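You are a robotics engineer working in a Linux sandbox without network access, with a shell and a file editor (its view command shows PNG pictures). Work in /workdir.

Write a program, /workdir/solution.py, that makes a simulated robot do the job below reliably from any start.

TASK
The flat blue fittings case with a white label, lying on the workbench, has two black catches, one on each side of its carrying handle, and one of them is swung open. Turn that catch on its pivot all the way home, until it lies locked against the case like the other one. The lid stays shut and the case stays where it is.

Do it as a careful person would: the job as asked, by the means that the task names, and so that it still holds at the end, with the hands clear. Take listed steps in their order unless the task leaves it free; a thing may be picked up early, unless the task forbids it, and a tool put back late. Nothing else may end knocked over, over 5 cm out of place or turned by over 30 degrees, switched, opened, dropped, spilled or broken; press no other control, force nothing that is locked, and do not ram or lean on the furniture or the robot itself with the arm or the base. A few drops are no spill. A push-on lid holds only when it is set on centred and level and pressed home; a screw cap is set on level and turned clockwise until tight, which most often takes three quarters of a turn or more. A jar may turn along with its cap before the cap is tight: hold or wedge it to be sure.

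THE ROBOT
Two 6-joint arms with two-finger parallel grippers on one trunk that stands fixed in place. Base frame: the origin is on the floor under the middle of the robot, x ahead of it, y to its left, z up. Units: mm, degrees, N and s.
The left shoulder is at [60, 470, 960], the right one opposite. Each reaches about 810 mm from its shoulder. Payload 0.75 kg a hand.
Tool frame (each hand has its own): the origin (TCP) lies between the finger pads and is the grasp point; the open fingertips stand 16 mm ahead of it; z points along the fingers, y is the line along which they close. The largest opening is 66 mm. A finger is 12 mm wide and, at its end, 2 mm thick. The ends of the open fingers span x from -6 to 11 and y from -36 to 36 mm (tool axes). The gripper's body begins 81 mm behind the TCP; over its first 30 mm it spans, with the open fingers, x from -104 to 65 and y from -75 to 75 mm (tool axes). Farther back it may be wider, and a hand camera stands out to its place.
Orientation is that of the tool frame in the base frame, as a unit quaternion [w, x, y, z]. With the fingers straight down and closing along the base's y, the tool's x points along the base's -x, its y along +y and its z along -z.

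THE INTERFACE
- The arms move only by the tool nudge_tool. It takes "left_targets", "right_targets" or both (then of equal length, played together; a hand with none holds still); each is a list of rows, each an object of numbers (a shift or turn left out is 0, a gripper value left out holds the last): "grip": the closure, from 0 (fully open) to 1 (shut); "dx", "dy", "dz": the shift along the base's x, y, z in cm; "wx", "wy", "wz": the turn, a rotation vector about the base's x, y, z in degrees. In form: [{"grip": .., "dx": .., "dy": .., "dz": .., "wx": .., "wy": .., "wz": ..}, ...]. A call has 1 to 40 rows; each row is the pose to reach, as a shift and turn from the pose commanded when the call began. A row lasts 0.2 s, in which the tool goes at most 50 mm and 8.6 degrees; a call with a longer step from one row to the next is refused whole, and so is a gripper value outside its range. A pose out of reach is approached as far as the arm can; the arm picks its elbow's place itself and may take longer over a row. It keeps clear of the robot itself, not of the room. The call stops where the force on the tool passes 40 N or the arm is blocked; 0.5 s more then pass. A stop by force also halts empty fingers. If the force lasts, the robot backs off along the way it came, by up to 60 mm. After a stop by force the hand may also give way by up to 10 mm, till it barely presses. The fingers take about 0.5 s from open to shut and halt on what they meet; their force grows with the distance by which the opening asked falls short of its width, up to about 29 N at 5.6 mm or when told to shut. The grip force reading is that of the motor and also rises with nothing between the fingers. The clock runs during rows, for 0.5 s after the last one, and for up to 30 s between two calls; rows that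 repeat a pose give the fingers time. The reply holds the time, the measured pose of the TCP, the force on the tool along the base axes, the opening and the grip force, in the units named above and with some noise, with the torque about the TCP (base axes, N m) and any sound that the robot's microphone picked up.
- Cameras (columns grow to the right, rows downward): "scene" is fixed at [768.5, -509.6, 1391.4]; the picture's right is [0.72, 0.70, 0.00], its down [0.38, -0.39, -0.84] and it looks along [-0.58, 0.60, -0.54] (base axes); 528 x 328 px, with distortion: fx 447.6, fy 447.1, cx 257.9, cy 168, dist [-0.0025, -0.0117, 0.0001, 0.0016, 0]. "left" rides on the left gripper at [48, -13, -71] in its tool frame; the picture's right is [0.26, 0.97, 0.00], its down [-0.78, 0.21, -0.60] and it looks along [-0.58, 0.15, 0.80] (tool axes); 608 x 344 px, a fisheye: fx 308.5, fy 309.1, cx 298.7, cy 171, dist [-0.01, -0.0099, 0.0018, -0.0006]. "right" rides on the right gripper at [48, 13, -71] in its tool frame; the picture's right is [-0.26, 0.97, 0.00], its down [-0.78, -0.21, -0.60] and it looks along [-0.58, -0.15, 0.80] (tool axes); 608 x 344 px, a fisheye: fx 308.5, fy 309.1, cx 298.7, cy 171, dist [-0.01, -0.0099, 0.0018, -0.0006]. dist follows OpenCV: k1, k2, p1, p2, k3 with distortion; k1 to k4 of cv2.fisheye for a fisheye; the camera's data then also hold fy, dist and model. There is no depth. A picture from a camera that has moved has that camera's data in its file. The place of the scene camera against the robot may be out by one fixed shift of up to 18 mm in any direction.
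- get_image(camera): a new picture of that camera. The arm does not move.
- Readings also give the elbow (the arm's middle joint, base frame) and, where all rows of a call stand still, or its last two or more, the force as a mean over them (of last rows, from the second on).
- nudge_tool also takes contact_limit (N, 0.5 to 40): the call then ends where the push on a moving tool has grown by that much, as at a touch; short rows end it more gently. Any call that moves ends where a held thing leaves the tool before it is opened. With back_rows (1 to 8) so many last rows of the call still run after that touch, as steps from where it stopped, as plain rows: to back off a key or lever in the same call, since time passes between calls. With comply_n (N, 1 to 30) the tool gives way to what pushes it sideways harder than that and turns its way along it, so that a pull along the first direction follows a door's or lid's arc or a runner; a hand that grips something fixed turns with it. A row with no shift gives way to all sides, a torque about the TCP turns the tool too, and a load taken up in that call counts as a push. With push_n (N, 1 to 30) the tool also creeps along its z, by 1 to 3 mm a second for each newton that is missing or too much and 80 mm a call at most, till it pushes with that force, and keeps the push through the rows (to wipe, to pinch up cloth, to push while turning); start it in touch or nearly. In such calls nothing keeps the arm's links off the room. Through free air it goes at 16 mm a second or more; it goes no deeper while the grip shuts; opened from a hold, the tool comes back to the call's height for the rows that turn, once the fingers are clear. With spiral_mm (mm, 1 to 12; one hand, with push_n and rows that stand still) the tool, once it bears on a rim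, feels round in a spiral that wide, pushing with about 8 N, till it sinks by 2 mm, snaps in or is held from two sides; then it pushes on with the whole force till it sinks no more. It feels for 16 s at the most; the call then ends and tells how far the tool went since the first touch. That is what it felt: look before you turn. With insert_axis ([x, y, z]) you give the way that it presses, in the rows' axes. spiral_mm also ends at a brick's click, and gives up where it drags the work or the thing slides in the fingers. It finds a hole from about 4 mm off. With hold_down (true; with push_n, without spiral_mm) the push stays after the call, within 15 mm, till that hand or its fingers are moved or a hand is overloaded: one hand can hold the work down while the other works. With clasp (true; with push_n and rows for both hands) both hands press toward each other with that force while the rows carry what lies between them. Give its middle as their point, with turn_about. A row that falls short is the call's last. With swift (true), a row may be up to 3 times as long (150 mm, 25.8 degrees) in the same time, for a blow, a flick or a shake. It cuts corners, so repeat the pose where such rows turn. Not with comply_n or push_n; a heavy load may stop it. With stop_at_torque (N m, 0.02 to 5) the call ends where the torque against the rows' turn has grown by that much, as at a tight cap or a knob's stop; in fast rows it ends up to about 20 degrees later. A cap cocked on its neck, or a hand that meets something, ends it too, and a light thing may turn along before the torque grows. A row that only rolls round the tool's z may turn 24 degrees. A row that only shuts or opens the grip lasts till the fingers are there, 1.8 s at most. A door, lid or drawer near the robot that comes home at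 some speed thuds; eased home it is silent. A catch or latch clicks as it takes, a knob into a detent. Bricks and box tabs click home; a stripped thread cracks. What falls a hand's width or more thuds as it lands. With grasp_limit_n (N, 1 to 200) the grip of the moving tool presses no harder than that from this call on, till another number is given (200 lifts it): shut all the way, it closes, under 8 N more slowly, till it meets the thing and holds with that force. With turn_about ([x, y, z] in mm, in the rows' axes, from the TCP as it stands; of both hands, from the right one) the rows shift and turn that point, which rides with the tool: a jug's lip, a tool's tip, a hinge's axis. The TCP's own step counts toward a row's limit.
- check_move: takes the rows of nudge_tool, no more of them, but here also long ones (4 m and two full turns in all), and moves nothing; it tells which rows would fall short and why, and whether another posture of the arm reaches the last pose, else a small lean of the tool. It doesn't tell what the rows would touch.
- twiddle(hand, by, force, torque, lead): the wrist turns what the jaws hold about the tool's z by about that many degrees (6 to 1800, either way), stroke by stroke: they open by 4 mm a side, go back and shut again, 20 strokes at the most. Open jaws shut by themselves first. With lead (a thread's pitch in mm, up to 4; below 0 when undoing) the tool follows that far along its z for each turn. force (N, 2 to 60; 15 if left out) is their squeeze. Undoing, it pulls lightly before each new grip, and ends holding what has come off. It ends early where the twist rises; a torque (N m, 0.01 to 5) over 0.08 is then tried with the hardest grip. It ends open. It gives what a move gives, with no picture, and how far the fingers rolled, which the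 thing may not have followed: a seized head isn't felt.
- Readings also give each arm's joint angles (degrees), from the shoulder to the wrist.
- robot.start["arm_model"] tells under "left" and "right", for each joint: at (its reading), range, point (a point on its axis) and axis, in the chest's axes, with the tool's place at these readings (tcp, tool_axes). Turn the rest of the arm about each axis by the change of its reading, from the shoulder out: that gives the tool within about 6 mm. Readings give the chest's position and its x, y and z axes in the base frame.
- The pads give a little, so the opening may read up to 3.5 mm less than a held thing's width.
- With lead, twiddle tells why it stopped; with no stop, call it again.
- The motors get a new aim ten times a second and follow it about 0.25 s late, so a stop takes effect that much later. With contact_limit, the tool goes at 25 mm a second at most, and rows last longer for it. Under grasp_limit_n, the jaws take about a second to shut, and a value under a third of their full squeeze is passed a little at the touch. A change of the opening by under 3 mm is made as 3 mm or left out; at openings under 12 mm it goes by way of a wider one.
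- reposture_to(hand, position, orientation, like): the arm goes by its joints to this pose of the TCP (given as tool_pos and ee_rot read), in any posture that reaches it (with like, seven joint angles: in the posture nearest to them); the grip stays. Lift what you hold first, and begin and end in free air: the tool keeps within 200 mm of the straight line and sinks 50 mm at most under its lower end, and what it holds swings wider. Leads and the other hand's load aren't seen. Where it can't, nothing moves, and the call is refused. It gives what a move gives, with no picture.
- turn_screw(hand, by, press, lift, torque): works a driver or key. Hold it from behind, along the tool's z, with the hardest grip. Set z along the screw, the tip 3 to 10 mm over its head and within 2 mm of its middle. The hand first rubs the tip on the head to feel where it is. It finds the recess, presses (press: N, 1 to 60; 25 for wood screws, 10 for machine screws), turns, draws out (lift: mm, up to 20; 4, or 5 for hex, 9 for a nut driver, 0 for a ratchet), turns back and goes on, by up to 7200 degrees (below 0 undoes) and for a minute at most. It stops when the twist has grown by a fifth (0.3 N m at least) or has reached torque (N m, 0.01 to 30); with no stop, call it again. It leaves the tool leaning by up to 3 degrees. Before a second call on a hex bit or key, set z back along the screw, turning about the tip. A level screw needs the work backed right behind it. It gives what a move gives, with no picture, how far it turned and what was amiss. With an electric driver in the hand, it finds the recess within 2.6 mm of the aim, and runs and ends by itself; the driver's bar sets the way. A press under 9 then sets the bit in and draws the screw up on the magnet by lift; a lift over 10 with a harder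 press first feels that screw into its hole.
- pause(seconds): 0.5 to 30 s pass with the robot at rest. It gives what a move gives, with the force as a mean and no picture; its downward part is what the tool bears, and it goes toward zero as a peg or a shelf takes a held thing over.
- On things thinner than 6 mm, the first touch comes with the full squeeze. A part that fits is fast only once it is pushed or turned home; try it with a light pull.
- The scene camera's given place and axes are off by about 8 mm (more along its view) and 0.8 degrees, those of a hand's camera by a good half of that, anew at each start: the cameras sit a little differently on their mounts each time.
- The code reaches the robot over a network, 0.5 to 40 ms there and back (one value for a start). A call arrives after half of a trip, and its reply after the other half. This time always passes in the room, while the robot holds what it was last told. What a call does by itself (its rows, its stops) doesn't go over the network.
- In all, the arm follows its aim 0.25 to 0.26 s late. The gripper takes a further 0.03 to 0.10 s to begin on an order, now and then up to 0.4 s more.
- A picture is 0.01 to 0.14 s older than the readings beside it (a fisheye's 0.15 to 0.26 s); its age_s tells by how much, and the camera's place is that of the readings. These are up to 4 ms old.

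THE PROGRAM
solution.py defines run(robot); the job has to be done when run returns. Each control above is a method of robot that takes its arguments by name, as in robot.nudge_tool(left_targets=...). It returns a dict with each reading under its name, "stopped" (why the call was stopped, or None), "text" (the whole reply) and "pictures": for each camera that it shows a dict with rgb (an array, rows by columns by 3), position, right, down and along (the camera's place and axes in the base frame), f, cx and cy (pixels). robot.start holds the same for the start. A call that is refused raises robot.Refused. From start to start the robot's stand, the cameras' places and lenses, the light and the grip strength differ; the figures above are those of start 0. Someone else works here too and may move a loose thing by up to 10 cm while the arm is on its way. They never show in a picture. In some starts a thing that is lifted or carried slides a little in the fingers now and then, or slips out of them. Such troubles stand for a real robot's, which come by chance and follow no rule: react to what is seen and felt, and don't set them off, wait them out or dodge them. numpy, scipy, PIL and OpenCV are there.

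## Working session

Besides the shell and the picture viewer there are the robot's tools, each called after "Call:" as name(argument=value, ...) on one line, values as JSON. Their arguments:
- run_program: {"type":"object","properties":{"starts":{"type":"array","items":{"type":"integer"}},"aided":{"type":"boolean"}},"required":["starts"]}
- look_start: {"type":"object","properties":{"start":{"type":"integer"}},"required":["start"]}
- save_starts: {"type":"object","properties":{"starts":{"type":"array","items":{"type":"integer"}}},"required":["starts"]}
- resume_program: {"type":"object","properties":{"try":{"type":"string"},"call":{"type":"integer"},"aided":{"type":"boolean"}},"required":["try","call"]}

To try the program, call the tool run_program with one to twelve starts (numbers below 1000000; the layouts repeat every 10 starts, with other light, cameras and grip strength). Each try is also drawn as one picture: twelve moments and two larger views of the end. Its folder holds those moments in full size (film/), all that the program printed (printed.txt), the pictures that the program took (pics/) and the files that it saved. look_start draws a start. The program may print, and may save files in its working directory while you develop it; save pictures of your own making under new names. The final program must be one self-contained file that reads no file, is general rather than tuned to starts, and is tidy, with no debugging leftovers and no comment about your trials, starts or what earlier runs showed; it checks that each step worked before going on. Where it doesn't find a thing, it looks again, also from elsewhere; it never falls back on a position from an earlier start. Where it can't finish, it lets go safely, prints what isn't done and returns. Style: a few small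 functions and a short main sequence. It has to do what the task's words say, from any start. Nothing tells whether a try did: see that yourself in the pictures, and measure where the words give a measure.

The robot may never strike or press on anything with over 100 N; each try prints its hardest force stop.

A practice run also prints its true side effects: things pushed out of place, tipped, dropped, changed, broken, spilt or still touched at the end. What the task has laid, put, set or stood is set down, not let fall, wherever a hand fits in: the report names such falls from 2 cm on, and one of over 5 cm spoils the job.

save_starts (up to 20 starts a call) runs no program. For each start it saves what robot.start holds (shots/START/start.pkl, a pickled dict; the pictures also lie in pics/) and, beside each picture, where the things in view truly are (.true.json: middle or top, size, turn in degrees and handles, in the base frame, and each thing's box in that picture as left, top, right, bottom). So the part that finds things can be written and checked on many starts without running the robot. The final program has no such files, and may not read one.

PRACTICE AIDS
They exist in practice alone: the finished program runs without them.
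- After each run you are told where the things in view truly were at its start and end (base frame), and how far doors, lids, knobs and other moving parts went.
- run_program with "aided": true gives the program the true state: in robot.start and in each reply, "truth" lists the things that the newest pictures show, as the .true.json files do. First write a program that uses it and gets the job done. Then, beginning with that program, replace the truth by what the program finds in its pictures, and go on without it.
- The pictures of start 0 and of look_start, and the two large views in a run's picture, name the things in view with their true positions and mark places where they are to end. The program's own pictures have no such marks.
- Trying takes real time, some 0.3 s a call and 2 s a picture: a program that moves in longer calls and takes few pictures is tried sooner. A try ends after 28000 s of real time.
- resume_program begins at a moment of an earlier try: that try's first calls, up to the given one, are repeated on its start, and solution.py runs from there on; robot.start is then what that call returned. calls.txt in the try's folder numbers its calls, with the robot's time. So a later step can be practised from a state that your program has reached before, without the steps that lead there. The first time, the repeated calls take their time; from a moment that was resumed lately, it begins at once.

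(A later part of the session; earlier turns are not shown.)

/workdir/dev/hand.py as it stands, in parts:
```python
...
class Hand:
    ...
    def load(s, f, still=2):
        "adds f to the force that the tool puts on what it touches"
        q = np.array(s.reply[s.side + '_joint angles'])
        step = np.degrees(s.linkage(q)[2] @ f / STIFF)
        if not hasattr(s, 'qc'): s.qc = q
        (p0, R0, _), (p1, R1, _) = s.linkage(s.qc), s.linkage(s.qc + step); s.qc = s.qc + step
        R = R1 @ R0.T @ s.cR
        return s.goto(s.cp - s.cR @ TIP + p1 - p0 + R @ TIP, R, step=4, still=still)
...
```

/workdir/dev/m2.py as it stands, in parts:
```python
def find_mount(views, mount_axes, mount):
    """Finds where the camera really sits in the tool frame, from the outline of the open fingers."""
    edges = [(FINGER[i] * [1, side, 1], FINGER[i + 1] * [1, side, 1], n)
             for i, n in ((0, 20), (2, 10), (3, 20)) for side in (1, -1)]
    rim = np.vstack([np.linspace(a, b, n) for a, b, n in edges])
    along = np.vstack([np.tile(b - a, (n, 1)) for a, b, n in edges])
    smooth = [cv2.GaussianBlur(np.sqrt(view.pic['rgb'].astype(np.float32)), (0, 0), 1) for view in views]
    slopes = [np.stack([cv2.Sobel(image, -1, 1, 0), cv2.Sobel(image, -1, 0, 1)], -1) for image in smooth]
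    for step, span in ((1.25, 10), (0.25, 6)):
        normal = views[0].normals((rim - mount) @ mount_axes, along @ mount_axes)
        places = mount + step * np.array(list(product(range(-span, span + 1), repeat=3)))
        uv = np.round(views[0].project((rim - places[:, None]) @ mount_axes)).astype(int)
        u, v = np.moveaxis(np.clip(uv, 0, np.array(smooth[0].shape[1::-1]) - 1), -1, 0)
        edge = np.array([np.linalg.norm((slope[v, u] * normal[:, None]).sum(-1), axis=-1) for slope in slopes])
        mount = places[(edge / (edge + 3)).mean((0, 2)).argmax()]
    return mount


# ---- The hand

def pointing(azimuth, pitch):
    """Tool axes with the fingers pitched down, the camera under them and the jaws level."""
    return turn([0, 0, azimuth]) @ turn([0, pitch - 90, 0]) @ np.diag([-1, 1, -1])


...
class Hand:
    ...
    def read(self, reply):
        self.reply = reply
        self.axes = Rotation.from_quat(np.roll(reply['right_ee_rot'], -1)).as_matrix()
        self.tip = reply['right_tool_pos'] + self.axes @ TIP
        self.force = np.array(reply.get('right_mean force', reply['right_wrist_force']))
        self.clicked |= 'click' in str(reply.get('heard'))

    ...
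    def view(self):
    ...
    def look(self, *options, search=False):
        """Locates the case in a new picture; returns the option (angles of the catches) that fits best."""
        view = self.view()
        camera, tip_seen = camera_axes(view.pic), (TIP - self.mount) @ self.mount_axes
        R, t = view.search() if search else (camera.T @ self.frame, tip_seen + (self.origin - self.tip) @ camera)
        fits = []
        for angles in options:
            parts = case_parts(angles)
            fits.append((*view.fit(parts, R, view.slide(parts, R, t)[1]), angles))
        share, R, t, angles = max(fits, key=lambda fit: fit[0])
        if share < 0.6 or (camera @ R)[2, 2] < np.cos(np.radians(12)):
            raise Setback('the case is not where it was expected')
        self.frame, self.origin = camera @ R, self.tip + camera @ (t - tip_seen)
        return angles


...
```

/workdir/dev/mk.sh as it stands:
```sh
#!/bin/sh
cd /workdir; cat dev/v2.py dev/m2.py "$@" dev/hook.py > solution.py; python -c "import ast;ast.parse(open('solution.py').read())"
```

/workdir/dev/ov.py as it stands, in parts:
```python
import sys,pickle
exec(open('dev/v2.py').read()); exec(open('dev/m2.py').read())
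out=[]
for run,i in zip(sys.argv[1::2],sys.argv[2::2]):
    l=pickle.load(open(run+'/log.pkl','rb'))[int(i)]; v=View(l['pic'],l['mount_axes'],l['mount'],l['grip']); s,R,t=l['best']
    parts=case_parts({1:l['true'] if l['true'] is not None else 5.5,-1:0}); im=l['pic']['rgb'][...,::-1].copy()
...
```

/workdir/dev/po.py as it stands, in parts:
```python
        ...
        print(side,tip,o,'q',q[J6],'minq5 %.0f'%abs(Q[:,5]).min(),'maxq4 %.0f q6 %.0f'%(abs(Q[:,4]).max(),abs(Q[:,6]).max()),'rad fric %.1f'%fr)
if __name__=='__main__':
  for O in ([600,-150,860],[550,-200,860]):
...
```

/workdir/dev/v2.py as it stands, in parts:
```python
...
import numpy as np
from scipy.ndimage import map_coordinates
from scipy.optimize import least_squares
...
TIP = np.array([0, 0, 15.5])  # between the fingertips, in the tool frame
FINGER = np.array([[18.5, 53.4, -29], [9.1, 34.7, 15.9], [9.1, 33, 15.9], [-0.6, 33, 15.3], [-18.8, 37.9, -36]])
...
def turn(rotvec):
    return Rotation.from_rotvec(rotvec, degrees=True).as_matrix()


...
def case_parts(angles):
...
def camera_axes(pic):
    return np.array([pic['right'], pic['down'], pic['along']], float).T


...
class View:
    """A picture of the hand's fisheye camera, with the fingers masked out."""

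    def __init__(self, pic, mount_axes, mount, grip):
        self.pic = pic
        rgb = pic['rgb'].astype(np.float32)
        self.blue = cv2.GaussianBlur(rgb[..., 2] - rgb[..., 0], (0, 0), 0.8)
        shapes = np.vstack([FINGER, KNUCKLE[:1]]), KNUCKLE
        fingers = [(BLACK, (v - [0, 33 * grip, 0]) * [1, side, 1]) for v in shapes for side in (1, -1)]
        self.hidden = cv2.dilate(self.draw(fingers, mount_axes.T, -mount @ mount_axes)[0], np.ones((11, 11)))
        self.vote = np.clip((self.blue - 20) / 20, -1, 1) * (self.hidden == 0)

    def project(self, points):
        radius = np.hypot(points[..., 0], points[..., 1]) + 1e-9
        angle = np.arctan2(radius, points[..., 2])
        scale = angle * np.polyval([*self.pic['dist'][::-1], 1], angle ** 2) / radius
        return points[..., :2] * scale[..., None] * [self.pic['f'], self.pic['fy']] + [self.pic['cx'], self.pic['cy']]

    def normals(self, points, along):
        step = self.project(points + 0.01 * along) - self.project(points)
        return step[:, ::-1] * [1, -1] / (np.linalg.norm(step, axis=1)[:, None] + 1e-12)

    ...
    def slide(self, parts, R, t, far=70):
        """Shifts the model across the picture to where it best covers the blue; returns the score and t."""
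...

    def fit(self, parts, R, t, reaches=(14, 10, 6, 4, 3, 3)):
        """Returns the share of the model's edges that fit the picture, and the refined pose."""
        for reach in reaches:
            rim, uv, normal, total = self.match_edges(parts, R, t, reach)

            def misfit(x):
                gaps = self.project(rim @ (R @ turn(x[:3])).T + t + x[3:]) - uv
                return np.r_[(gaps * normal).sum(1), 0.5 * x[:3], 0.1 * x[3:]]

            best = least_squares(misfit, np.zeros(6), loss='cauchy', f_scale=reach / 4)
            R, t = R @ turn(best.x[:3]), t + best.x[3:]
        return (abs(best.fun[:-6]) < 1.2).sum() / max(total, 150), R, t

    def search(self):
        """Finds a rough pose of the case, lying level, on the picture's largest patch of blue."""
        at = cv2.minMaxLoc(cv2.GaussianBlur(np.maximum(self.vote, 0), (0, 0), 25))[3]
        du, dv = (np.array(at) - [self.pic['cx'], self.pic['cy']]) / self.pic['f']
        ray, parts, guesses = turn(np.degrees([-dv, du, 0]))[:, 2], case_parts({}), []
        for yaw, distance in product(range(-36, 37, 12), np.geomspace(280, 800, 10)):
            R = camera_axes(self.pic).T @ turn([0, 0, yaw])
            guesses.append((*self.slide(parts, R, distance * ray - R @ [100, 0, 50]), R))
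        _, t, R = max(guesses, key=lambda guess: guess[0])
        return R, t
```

View /workdir/dev/a.png

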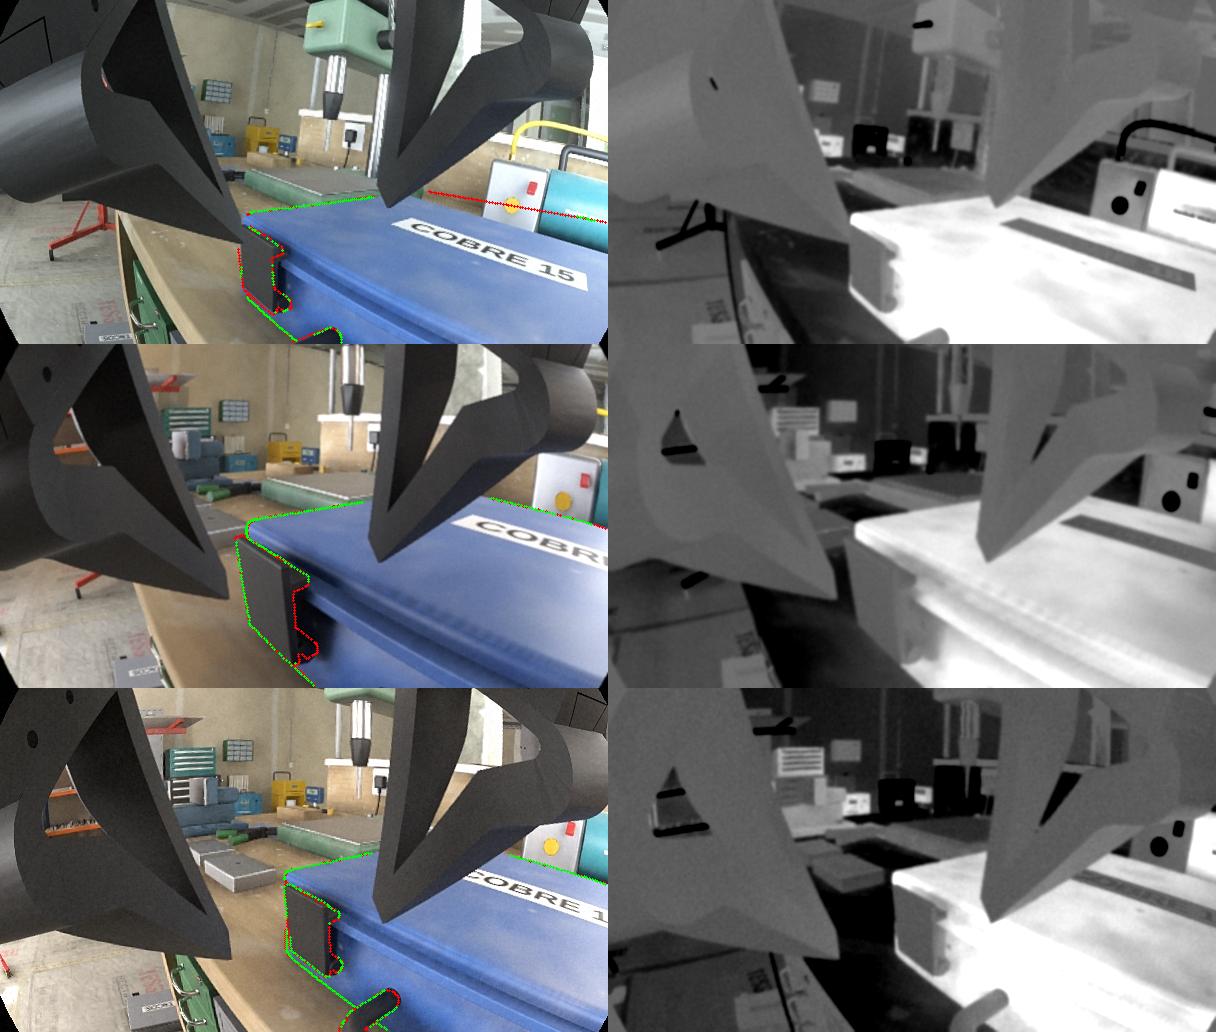

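```bash
cd /workdir; cat > dev/t4.py <<'EOF'
import sys,pickle,glob,time,os
from multiprocessing import Pool
src=open('dev/v2.py').read()+open('dev/m2.py').read()
def env(colour):
    g={}; s=src
    if colour: s=s.replace("rgb[..., 2] - rgb[..., 0]",colour)
    exec(s,g); return g
COL={'BR':None,'max':"1.4 * (rgb[..., 2] - rgb[..., :2].max(-1))",'mean':"1.15 * (rgb[..., 2] - rgb[..., :2].mean(-1))"}
E={k:env(v) for k,v in COL.items()}
globals().update({k:v for k,v in E['BR'].items() if not k.startswith('__')})
REACH={'n':(14,10,6,4,3,3),'w':(30,22,14,10,6,4,3,3)}
def items():
    for run in sorted(glob.glob('runs/02[345]*')):
        L=pickle.load(open(run+'/log.pkl','rb'))
        for i,l in enumerate(L[:8]):
            if l['options']!=({},): yield run[5:],i,l
def job(a):
    run,i,l=a; rng=np.random.default_rng(i+len(run)*7+int(run.split('t')[-1])); parts=case_parts({1:l['true'] or 0,-1:0})
    cam=camera_axes(l['pic']); ts=(TIP-l['mount'])@l['mount_axes']; R0=cam.T@l['old'][0]; t0=ts+(l['old'][1]-l['tip'])@cam
    V={k:e['View'](l['pic'],l['mount_axes'],l['mount'],l['grip']) for k,e in E.items()}
    starts=[(R0,t0)]
    for _ in range(2):
        Q=turn(rng.normal(0,2.5,3)); starts.append((Q@R0,Q@(t0-ts)+ts+rng.normal(0,7,3)))
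    out={}
    for k,v in V.items():
        for j,(R,t) in enumerate(starts):
            t1=v.slide(parts,R,t)[1]
            for rk,r in REACH.items(): out[k,rk,j]=v.fit(parts,R,t1,r)
    ref=max([o for kk,o in out.items() if kk[0]=='BR'],key=lambda o:o[0]); tip=lambda o:(ts-o[2])@o[1]
    return run,i,{k:(o[0],np.linalg.norm(tip(o)-tip(ref))) for k,o in out.items()}
if __name__=='__main__':
    res=Pool(2).map(job,list(items()),4); pickle.dump(res,open('dev/t4.pkl','wb'))
    for k in COL:
        for rks in ('n','w','nw'):
            X=np.array([[max(r[k,rk,j] for rk in rks) for j in range(3)] for _,_,r in res])
            bad=(X[...,0]<.6)|(X[...,1]>4)
            print(k,rks,'bad real %d/%d perturbed %d'%(bad[:,0].sum(),len(X),bad[:,1:].sum()),'accepted-wrong',((X[...,0]>=.6)&(X[...,1]>4)).sum(),'share p5/50 %.2f %.2f'%tuple(np.percentile(X[:,0,0],[5,50])),'err p50/95 %.1f %.1f'%tuple(np.percentile(X[:,0,1],[50,95])),[res[n][:2] for n in np.where(bad[:,0])[0]][:4])
EOF
time OMP_NUM_THREADS=1 OPENBLAS_NUM_THREADS=1 python dev/t4.py
```

```text
BR n bad real 1/143 perturbed 21 accepted-wrong 0 share p5/50 0.73 0.82 err p50/95 0.0 0.1 [('025_start13', 4)]
BR w bad real 0/143 perturbed 16 accepted-wrong 0 share p5/50 0.73 0.82 err p50/95 0.0 0.1 []
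BR nw bad real 0/143 perturbed 14 accepted-wrong 0 share p5/50 0.74 0.82 err p50/95 0.0 0.1 []
max n bad real 1/143 perturbed 20 accepted-wrong 1 share p5/50 0.74 0.84 err p50/95 0.5 1.0 [('025_start13', 4)]
max w bad real 0/143 perturbed 13 accepted-wrong 0 share p5/50 0.74 0.84 err p50/95 0.5 0.9 []
max nw bad real 0/143 perturbed 13 accepted-wrong 0 share p5/50 0.74 0.84 err p50/95 0.5 0.9 []
mean n bad real 1/143 perturbed 18 accepted-wrong 0 share p5/50 0.74 0.82 err p50/95 0.1 0.2 [('025_start13', 4)]
mean w bad real 0/143 perturbed 16 accepted-wrong 0 share p5/50 0.74 0.83 err p50/95 0.1 0.2 []
mean nw bad real 0/143 perturbed 14 accepted-wrong 0 share p5/50 0.74 0.83 err p50/95 0.1 0.2 []
real	1m37.173s
user	3m10.018s
sys	0m2.186s
```

```bash
cd /workdir; cat > dev/t5.py <<'EOF'
import sys,pickle,glob
from multiprocessing import Pool
exec(open('dev/v2.py').read()+open('dev/m2.py').read())
W=(30,22,14,10,6,4,3,3)
def items():
    for run in sorted(glob.glob('runs/02[345]*')):
        L=pickle.load(open(run+'/log.pkl','rb'))
        for i,l in enumerate(L[:8]):
            if l['options']!=({},): yield run[5:],i,l
def job(a):
    run,i,l=a; rng=np.random.default_rng(i+len(run)*7+int(run.split('t')[-1])); parts=case_parts({1:l['true'] or 0,-1:0})
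    cam=camera_axes(l['pic']); ts=(TIP-l['mount'])@l['mount_axes']; R0=cam.T@l['old'][0]; t0=ts+(l['old'][1]-l['tip'])@cam
    v=View(l['pic'],l['mount_axes'],l['mount'],l['grip']); ref=v.fit(parts,R0,v.slide(parts,R0,t0)[1],W); tip=lambda o:(ts-o[2])@o[1]; out=[]
    for _ in range(4):
        Q=turn(rng.normal(0,3,3)); R,t=Q@R0,Q@(t0-ts)+ts+rng.normal(0,9,3); row=[]
        for far in (70,110):
            fits=[]
            for n in 20*np.vstack([np.zeros(3),np.eye(3),-np.eye(3)]):
                fits.append(v.fit(parts,R,v.slide(parts,R,t+n,far)[1],W))
                if fits[-1][0]>.7: break
            b=max(fits,key=lambda f:f[0]); row+=[(o[0],np.linalg.norm(tip(o)-tip(ref))) for o in (fits[0],b)]
        out.append(row)
    return i,np.array(out)
if __name__=='__main__':
    res=Pool(2).map(job,list(items()),4); X=np.array([r[1] for r in res]); I=np.array([r[0] for r in res])
    for k,n in enumerate(('70 single','70 multi','110 single','110 multi')):
        bad=(X[:,:,k,0]<.6)|(X[:,:,k,1]>4); print(n,'bad',bad.sum(),'of',bad.size,'by look',[int(bad[I==i].sum()) for i in range(1,8)],'accepted wrong',[(I[a],X[a,b,k].round(2).tolist()) for a,b in zip(*np.where((X[:,:,k,0]>=.6)&(X[:,:,k,1]>4)))][:5])
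EOF
time OMP_NUM_THREADS=1 OPENBLAS_NUM_THREADS=1 python dev/t5.py
```

```text
70 single bad 48 of 572 by look [0, 2, 0, 11, 11, 10, 14] accepted wrong []
70 multi bad 16 of 572 by look [0, 0, 0, 3, 2, 4, 7] accepted wrong [(np.int64(5), [0.6, 52.92])]
110 single bad 48 of 572 by look [0, 2, 0, 11, 11, 10, 14] accepted wrong []
110 multi bad 16 of 572 by look [0, 0, 0, 3, 2, 4, 7] accepted wrong [(np.int64(5), [0.6, 52.92])]
real	1m18.718s
user	2m32.254s
sys	0m2.069s
```

```bash
cd /workdir; python - <<'EOF'
v=open('dev/v2.py').read()
v=v.replace("reaches=(14, 10, 6, 4, 3, 3)","reaches=(30, 22, 14, 10, 6, 4, 3, 3)")
v=v.replace('''    def search(self):''','''    def locate(self, options, R, t):
        """Fits each option (angles of the catches) from a guessed pose, and from around it while none fits well."""
        fits = []
        for shift in 20 * np.vstack([np.zeros(3), np.eye(3), -np.eye(3)]):
            for angles in options:
                parts = case_parts(angles)
                fits.append((*self.fit(parts, R, self.slide(parts, R, t + shift)[1]), angles))
            best = max(fits, key=lambda fit: fit[0])
            if best[0] > 0.7:
                break
        return best

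    def search(self):''')
open('dev/v2.py','w').write(v)
m=open('dev/m2.py').read()
m=m.replace('''        fits = []
        for angles in options:
            parts = case_parts(angles)
            fits.append((*view.fit(parts, R, view.slide(parts, R, t)[1]), angles))
        share, R, t, angles = max(fits, key=lambda fit: fit[0])
''','''        share, R, t, angles = view.locate(options, R, t)
''').replace("returns the option (angles of the catches) that fits best","returns the option that fits best")
open('dev/m2.py','w').write(m)
EOF
cat > dev/fo.py <<'EOF'
import sys,pickle,glob,re
exec(open('dev/v2.py').read()); exec(open('dev/m2.py').read())
for run in sorted(glob.glob('runs/02[345]*')):
    L=pickle.load(open(run+'/log.pkl','rb')); t=open(run+'/full.txt').read().split('\n')
    z=[t[i-1] for i,l in enumerate(t) if l.startswith('pinch_home')]
    print(run[9:],L[0]['mount'].round(0),(L[3]['mount']-L[0]['mount']).round(1),z and re.search(r'\[.*?\]',z[0]).group(0))
out=[]
for run,i in (('runs/025_start18',2),('runs/025_start18',0),('runs/025_start12',2),('runs/025_start16',2)):
    L=pickle.load(open(run+'/log.pkl','rb')); l=L[i]; v=View(l['pic'],l['mount_axes'],l['mount'],0); im=np.uint8(255*(l['pic']['rgb'][...,::-1]/255)**.6).copy()
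    for mount,c in ((L[0]['mount'],(0,0,255)),(L[3]['mount'],(0,255,0))):
        for k in (0,2,3):
            for s in (1,-1):
                for p in v.project((np.linspace(FINGER[k],FINGER[k+1],20)*[1,s,1]-mount)@l['mount_axes']): cv2.circle(im,tuple(np.round(p).astype(int).tolist()),1,c,-1)
    out.append(im[::-1,::-1])
cv2.imwrite('dev/a.png',np.vstack([np.hstack(out[:2]),np.hstack(out[2:])]))
EOF
python dev/fo.py
```

```text
start1 [ 48.  13. -71.] [-5.8 -2.5  3.2] [-4.6 89.  70.3]
start2 [ 47.  13. -70.] [  6.8  -5.8 -12.5] [-2.7 89.1 70.6]
start5 [ 48.  13. -71.] [ 4.2 -2.  -2.8] [-2.1 90.  70.5]
start6 [ 48.  13. -71.] [0.8 0.  5.2] [-2.9 89.6 70.1]
start7 [ 48.  12. -71.] [-5.   4.7  0.8] [-1.8 89.5 72. ]
start8 [ 51.  13. -69.] [ -1.    1.5 -13. ] [-4.4 90.7 71.7]
start10 [ 48.  13. -71.] [-4.2 -1.   0.5] [-2.6 89.2 71.9]
start14 [ 48.  12. -71.] [-3.5  1.8  5.5] [-2.1 91.  70.4]
start9 [ 48.  13. -71.] [-0.2  0.2 -1.5] [-1.8 90.  71.2]
start0 [ 48.  13. -71.] [ 2.2  1.2 -0.5] [-2.6 89.3 71.5]
start11 [ 48.  12. -71.] [ 1.5  7.  -3.5] [-2.1 89.3 70.4]
start12 [ 48.  13. -71.] [-3.2 -4.8 -2.5] [-2.9 92.  69.2]
start13 [ 48.  13. -71.] [ 3.5  1.5 -1.8] []
start15 [ 49.  12. -71.] [ 2.5 -1.5  2.2] [-2.8 89.5 70.1]
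start16 [ 49.  13. -70.] [-6.8 -4.  -2.2] [-4.1 89.4 70.3]
start17 [ 48.  13. -71.] [ 9.  -1.  -5.8] [-3.7 88.3 70.7]
start18 [ 49.  12. -71.] [-3.8 -6.2  6. ] [-1.6 89.1 74.2]
start19 [ 48.  13. -71.] [ 2.2  5.  -1. ] [-3.2 89.3 71.1]
start21 [ 48.  12. -71.] [-5.5  4.   7.8] [-2.8 88.6 70.3]
start24 [ 48.  13. -71.] [ 0.2 -0.8  8.5] [-5.2 88.8 70.1]
start4 [ 48.  13. -71.] [-1.  -1.  -4.8] [-2.6 89.5 70.7]
```

View /workdir/dev/a.png

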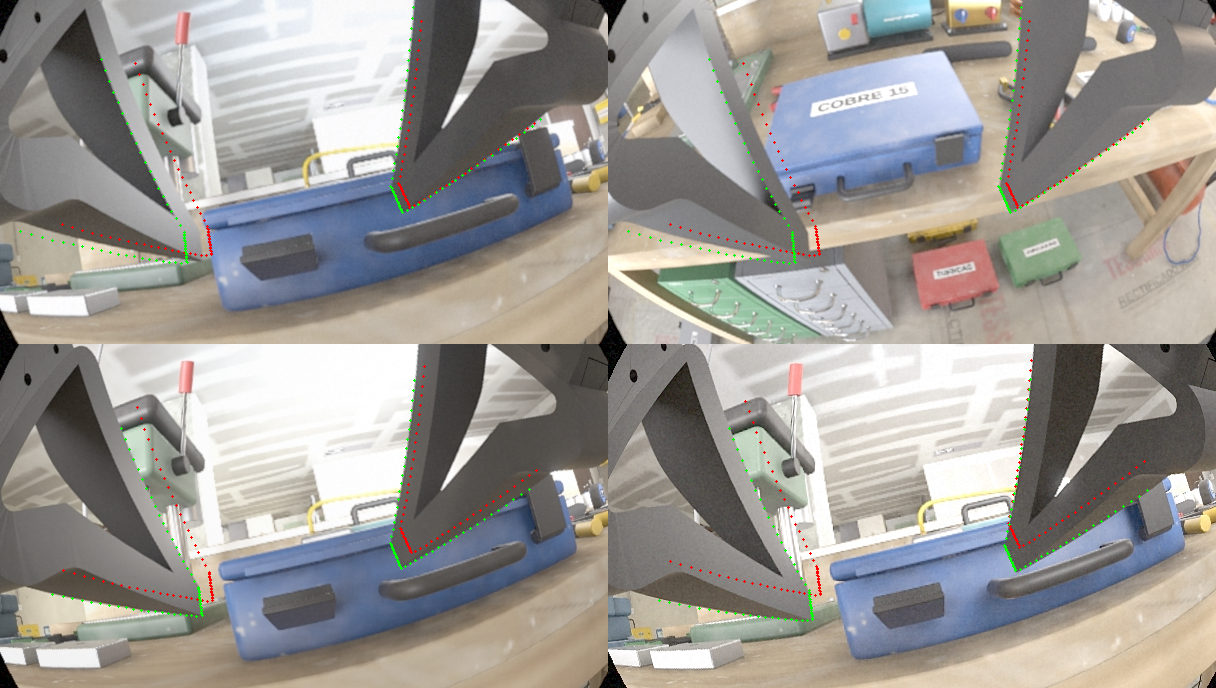

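```bash
cd /workdir; cat > dev/t6.py <<'EOF'
import sys,pickle,glob,time
from scipy.ndimage import maximum_filter
exec(open('dev/v2.py').read()); exec(open('dev/m2.py').read())
np.set_printoptions(precision=1,suppress=True)
def scorer(views,mount_axes,mount,mode,blur):
    edges=[(FINGER[i]*[1,s,1],FINGER[i+1]*[1,s,1],n,s) for i,n in ((0,20),(2,10),(3,20)) for s in (1,-1)]
    rim=np.vstack([np.linspace(a,b,n) for a,b,n,s in edges]); along=np.vstack([np.tile(b-a,(n,1)) for a,b,n,s in edges])
    smooth=[cv2.GaussianBlur(np.sqrt(v.pic['rgb'].astype(np.float32)),(0,0),blur) for v in views]
    slopes=[blur*np.stack([cv2.Sobel(im,-1,1,0),cv2.Sobel(im,-1,0,1)],-1) for im in smooth]
    normal=views[0].normals((rim-mount)@mount_axes,along@mount_axes)
    def f(places):
        uv=np.round(views[0].project((rim-places[:,None])@mount_axes)).astype(int)
        u,v=np.moveaxis(np.clip(uv,0,np.array(smooth[0].shape[1::-1])-1),-1,0)
        g=np.array([(s[v,u]*normal[:,None]).sum(-1) for s in slopes])
        if mode=='chroma': g=np.concatenate([g,6*(g-g.mean(-1,keepdims=True))],-1)
        e=np.linalg.norm(g,axis=-1)
        return (e/(e+3*(1+(mode=='chroma')))).mean((0,2))
    return f
G=lambda n:np.array(list(product(range(-n,n+1),repeat=3)))
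for run in sorted(glob.glob('runs/02[345]*')):
    L=pickle.load(open(run+'/log.pkl','rb')); V=[View(l['pic'],l['mount_axes'],L[0]['mount'],0) for l in L[:3]]; s='%-8s'%run[9:]
    for mode,blur in (('plain',1),('chroma',1.5)):
        f=scorer(V,L[0]['mount_axes'],L[0]['mount'],mode,blur); P=L[0]['mount']+1.25*G(14); S=f(P).reshape(29,29,29)
        pk=np.where((S==maximum_filter(S,3)).ravel())[0]; pk=pk[np.argsort(-S.ravel()[pk])[:10]]; out=[]
        for p in P[pk]:
            Q=p+.3*G(4); sc=f(Q); out.append((sc.max(),Q[sc.argmax()]))
        b=max(range(len(out)),key=lambda i:out[i][0]); other=max([o[0] for o in out if np.linalg.norm(o[1]-out[b][1])>4]+[0])
        s+=' | %.2f vs %.2f rank %d d %s'%(out[b][0],other,b,out[b][1]-L[3]['mount'])
    print(s)
EOF
time python dev/t6.py
```

```text
start1   | 0.75 vs 0.60 rank 0 d [-0.2  0.   0.5] | 0.74 vs 0.61 rank 0 d [-0.2  0.   0.5]
start2   | 0.80 vs 0.63 rank 1 d [ 0.1  0.1 -0.3] | 0.79 vs 0.62 rank 1 d [ 0.1  0.1 -0.3]
start5   | 0.81 vs 0.65 rank 1 d [ 0.1 -0.2 -0.4] | 0.80 vs 0.66 rank 1 d [ 0.1 -0.2 -0.1]
start6   | 0.81 vs 0.64 rank 0 d [-0.1  0.   0.4] | 0.79 vs 0.65 rank 0 d [-0.1  0.   0.7]
start7   | 0.77 vs 0.63 rank 0 d [ 0.  -0.1 -0.2] | 0.76 vs 0.62 rank 0 d [ 0.  -0.1 -0.2]
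start8   | 0.78 vs 0.68 rank 0 d [ 0.   0.1 -0.4] | 0.77 vs 0.67 rank 0 d [0.  0.1 0.2]
start10  | 0.78 vs 0.65 rank 0 d [-0.1  0.1  0.4] | 0.77 vs 0.63 rank 0 d [-0.1  0.1  0.4]
start14  | 0.76 vs 0.62 rank 0 d [ 0.   0.1 -0.2] | 0.75 vs 0.60 rank 0 d [ 0.   0.1 -0.2]
start9   | 0.83 vs 0.66 rank 0 d [-0.   0.1  0.2] | 0.80 vs 0.68 rank 0 d [-0.   0.1  0.2]
start0   | 0.78 vs 0.71 rank 0 d [-0.   0.  -0.2] | 0.78 vs 0.70 rank 0 d [-0.   0.   0.2]
start11  | 0.76 vs 0.67 rank 0 d [ 0.  -0.1  0.1] | 0.75 vs 0.67 rank 0 d [ 0.  -0.1 -0.2]
start12  | 0.78 vs 0.66 rank 0 d [0.1 0.1 0. ] | 0.77 vs 0.65 rank 0 d [-0.2  0.1  1. ]
start13  | 0.83 vs 0.65 rank 0 d [-0.   0.1  0.2] | 0.81 vs 0.64 rank 0 d [-0.   0.1  0.2]
start15  | 0.82 vs 0.66 rank 0 d [ 0.  -0.1 -0. ] | 0.79 vs 0.67 rank 0 d [ 0.  -0.1  0.2]
start16  | 0.75 vs 0.66 rank 0 d [-0.1  0.2 -0.3] | 0.75 vs 0.65 rank 0 d [-0.1  0.2 -0.3]
start17  | 0.77 vs 0.64 rank 0 d [ 0.   0.1 -0.2] | 0.78 vs 0.68 rank 0 d [ 0.   0.1 -0.2]
start18  | 0.75 vs 0.64 rank 2 d [ 3.1  3.2 -7.3] | 0.76 vs 0.65 rank 1 d [ 3.1  3.2 -7.3]
start19  | 0.84 vs 0.64 rank 0 d [-0.  0.  0.] | 0.81 vs 0.66 rank 0 d [-0.   0.   0.3]
start21  | 0.76 vs 0.63 rank 1 d [-0.1  0.1  0.4] | 0.73 vs 0.64 rank 0 d [-0.5  0.1  1. ]
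start24  | 0.82 vs 0.65 rank 0 d [0.  0.1 0.3] | 0.79 vs 0.63 rank 0 d [ 0.   0.1 -0. ]
start4   | 0.74 vs 0.62 rank 0 d [0.  0.1 0.1] | 0.74 vs 0.62 rank 0 d [0.  0.1 0.1]
real	1m5.548s
user	0m51.666s
sys	0m13.473s
```

```bash
cd /workdir; python - <<'EOF'
m=open('dev/m2.py').read()
a=m.index("    for step, span in ((1.25, 10)"); b=m.index("# ---- The hand")
m=m[:a]+'''    normal = views[0].normals((rim - mount) @ mount_axes, along @ mount_axes)

    def scan(middle, step, span):
        places = middle + step * (np.moveaxis(np.indices([2 * span + 1] * 3), 0, -1) - span)
        uv = np.round(views[0].project((rim - places[..., None, :]) @ mount_axes)).astype(int)
        u, v = np.moveaxis(np.clip(uv, 0, np.array(smooth[0].shape[1::-1]) - 1), -1, 0)
        edge = np.array([np.linalg.norm((slope[v, u] * normal[:, None]).sum(-1), axis=-1) for slope in slopes])
        scores = (edge / (edge + 3)).mean((0, -1))
        peaks = scores == maximum_filter(scores, 3)
        return sorted(zip(scores[peaks], places[peaks].tolist()), reverse=True)

    return np.array(max(scan(place, 0.3, 4)[0] for _, place in scan(mount, 1.25, 14)[:12])[1])


'''+m[b:]
open('dev/m2.py','w').write(m)
v=open('dev/v2.py').read().replace("import map_coordinates","import map_coordinates, maximum_filter")
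open('dev/v2.py','w').write(v)
EOF
python - <<'EOF'
import pickle,time,resource
exec(open('/workdir/dev/v2.py').read()+open('/workdir/dev/m2.py').read())
for r in ('025_start18','023_start8'):
    L=pickle.load(open('/workdir/runs/%s/log.pkl'%r,'rb')); V=[View(l['pic'],l['mount_axes'],L[0]['mount'],0) for l in L[:3]]
    t=time.time(); print(find_mount(V,L[0]['mount_axes'],L[0]['mount'])-L[3]['mount'],time.time()-t)
print(resource.getrusage(0).ru_maxrss/1e3,'MB')
EOF
dev/mk.sh
```

```text
[ 3.15  3.15 -7.3 ] 1.378129482269287
[ 0.05  0.05 -0.4 ] 1.143941879272461
443.344 MB
```

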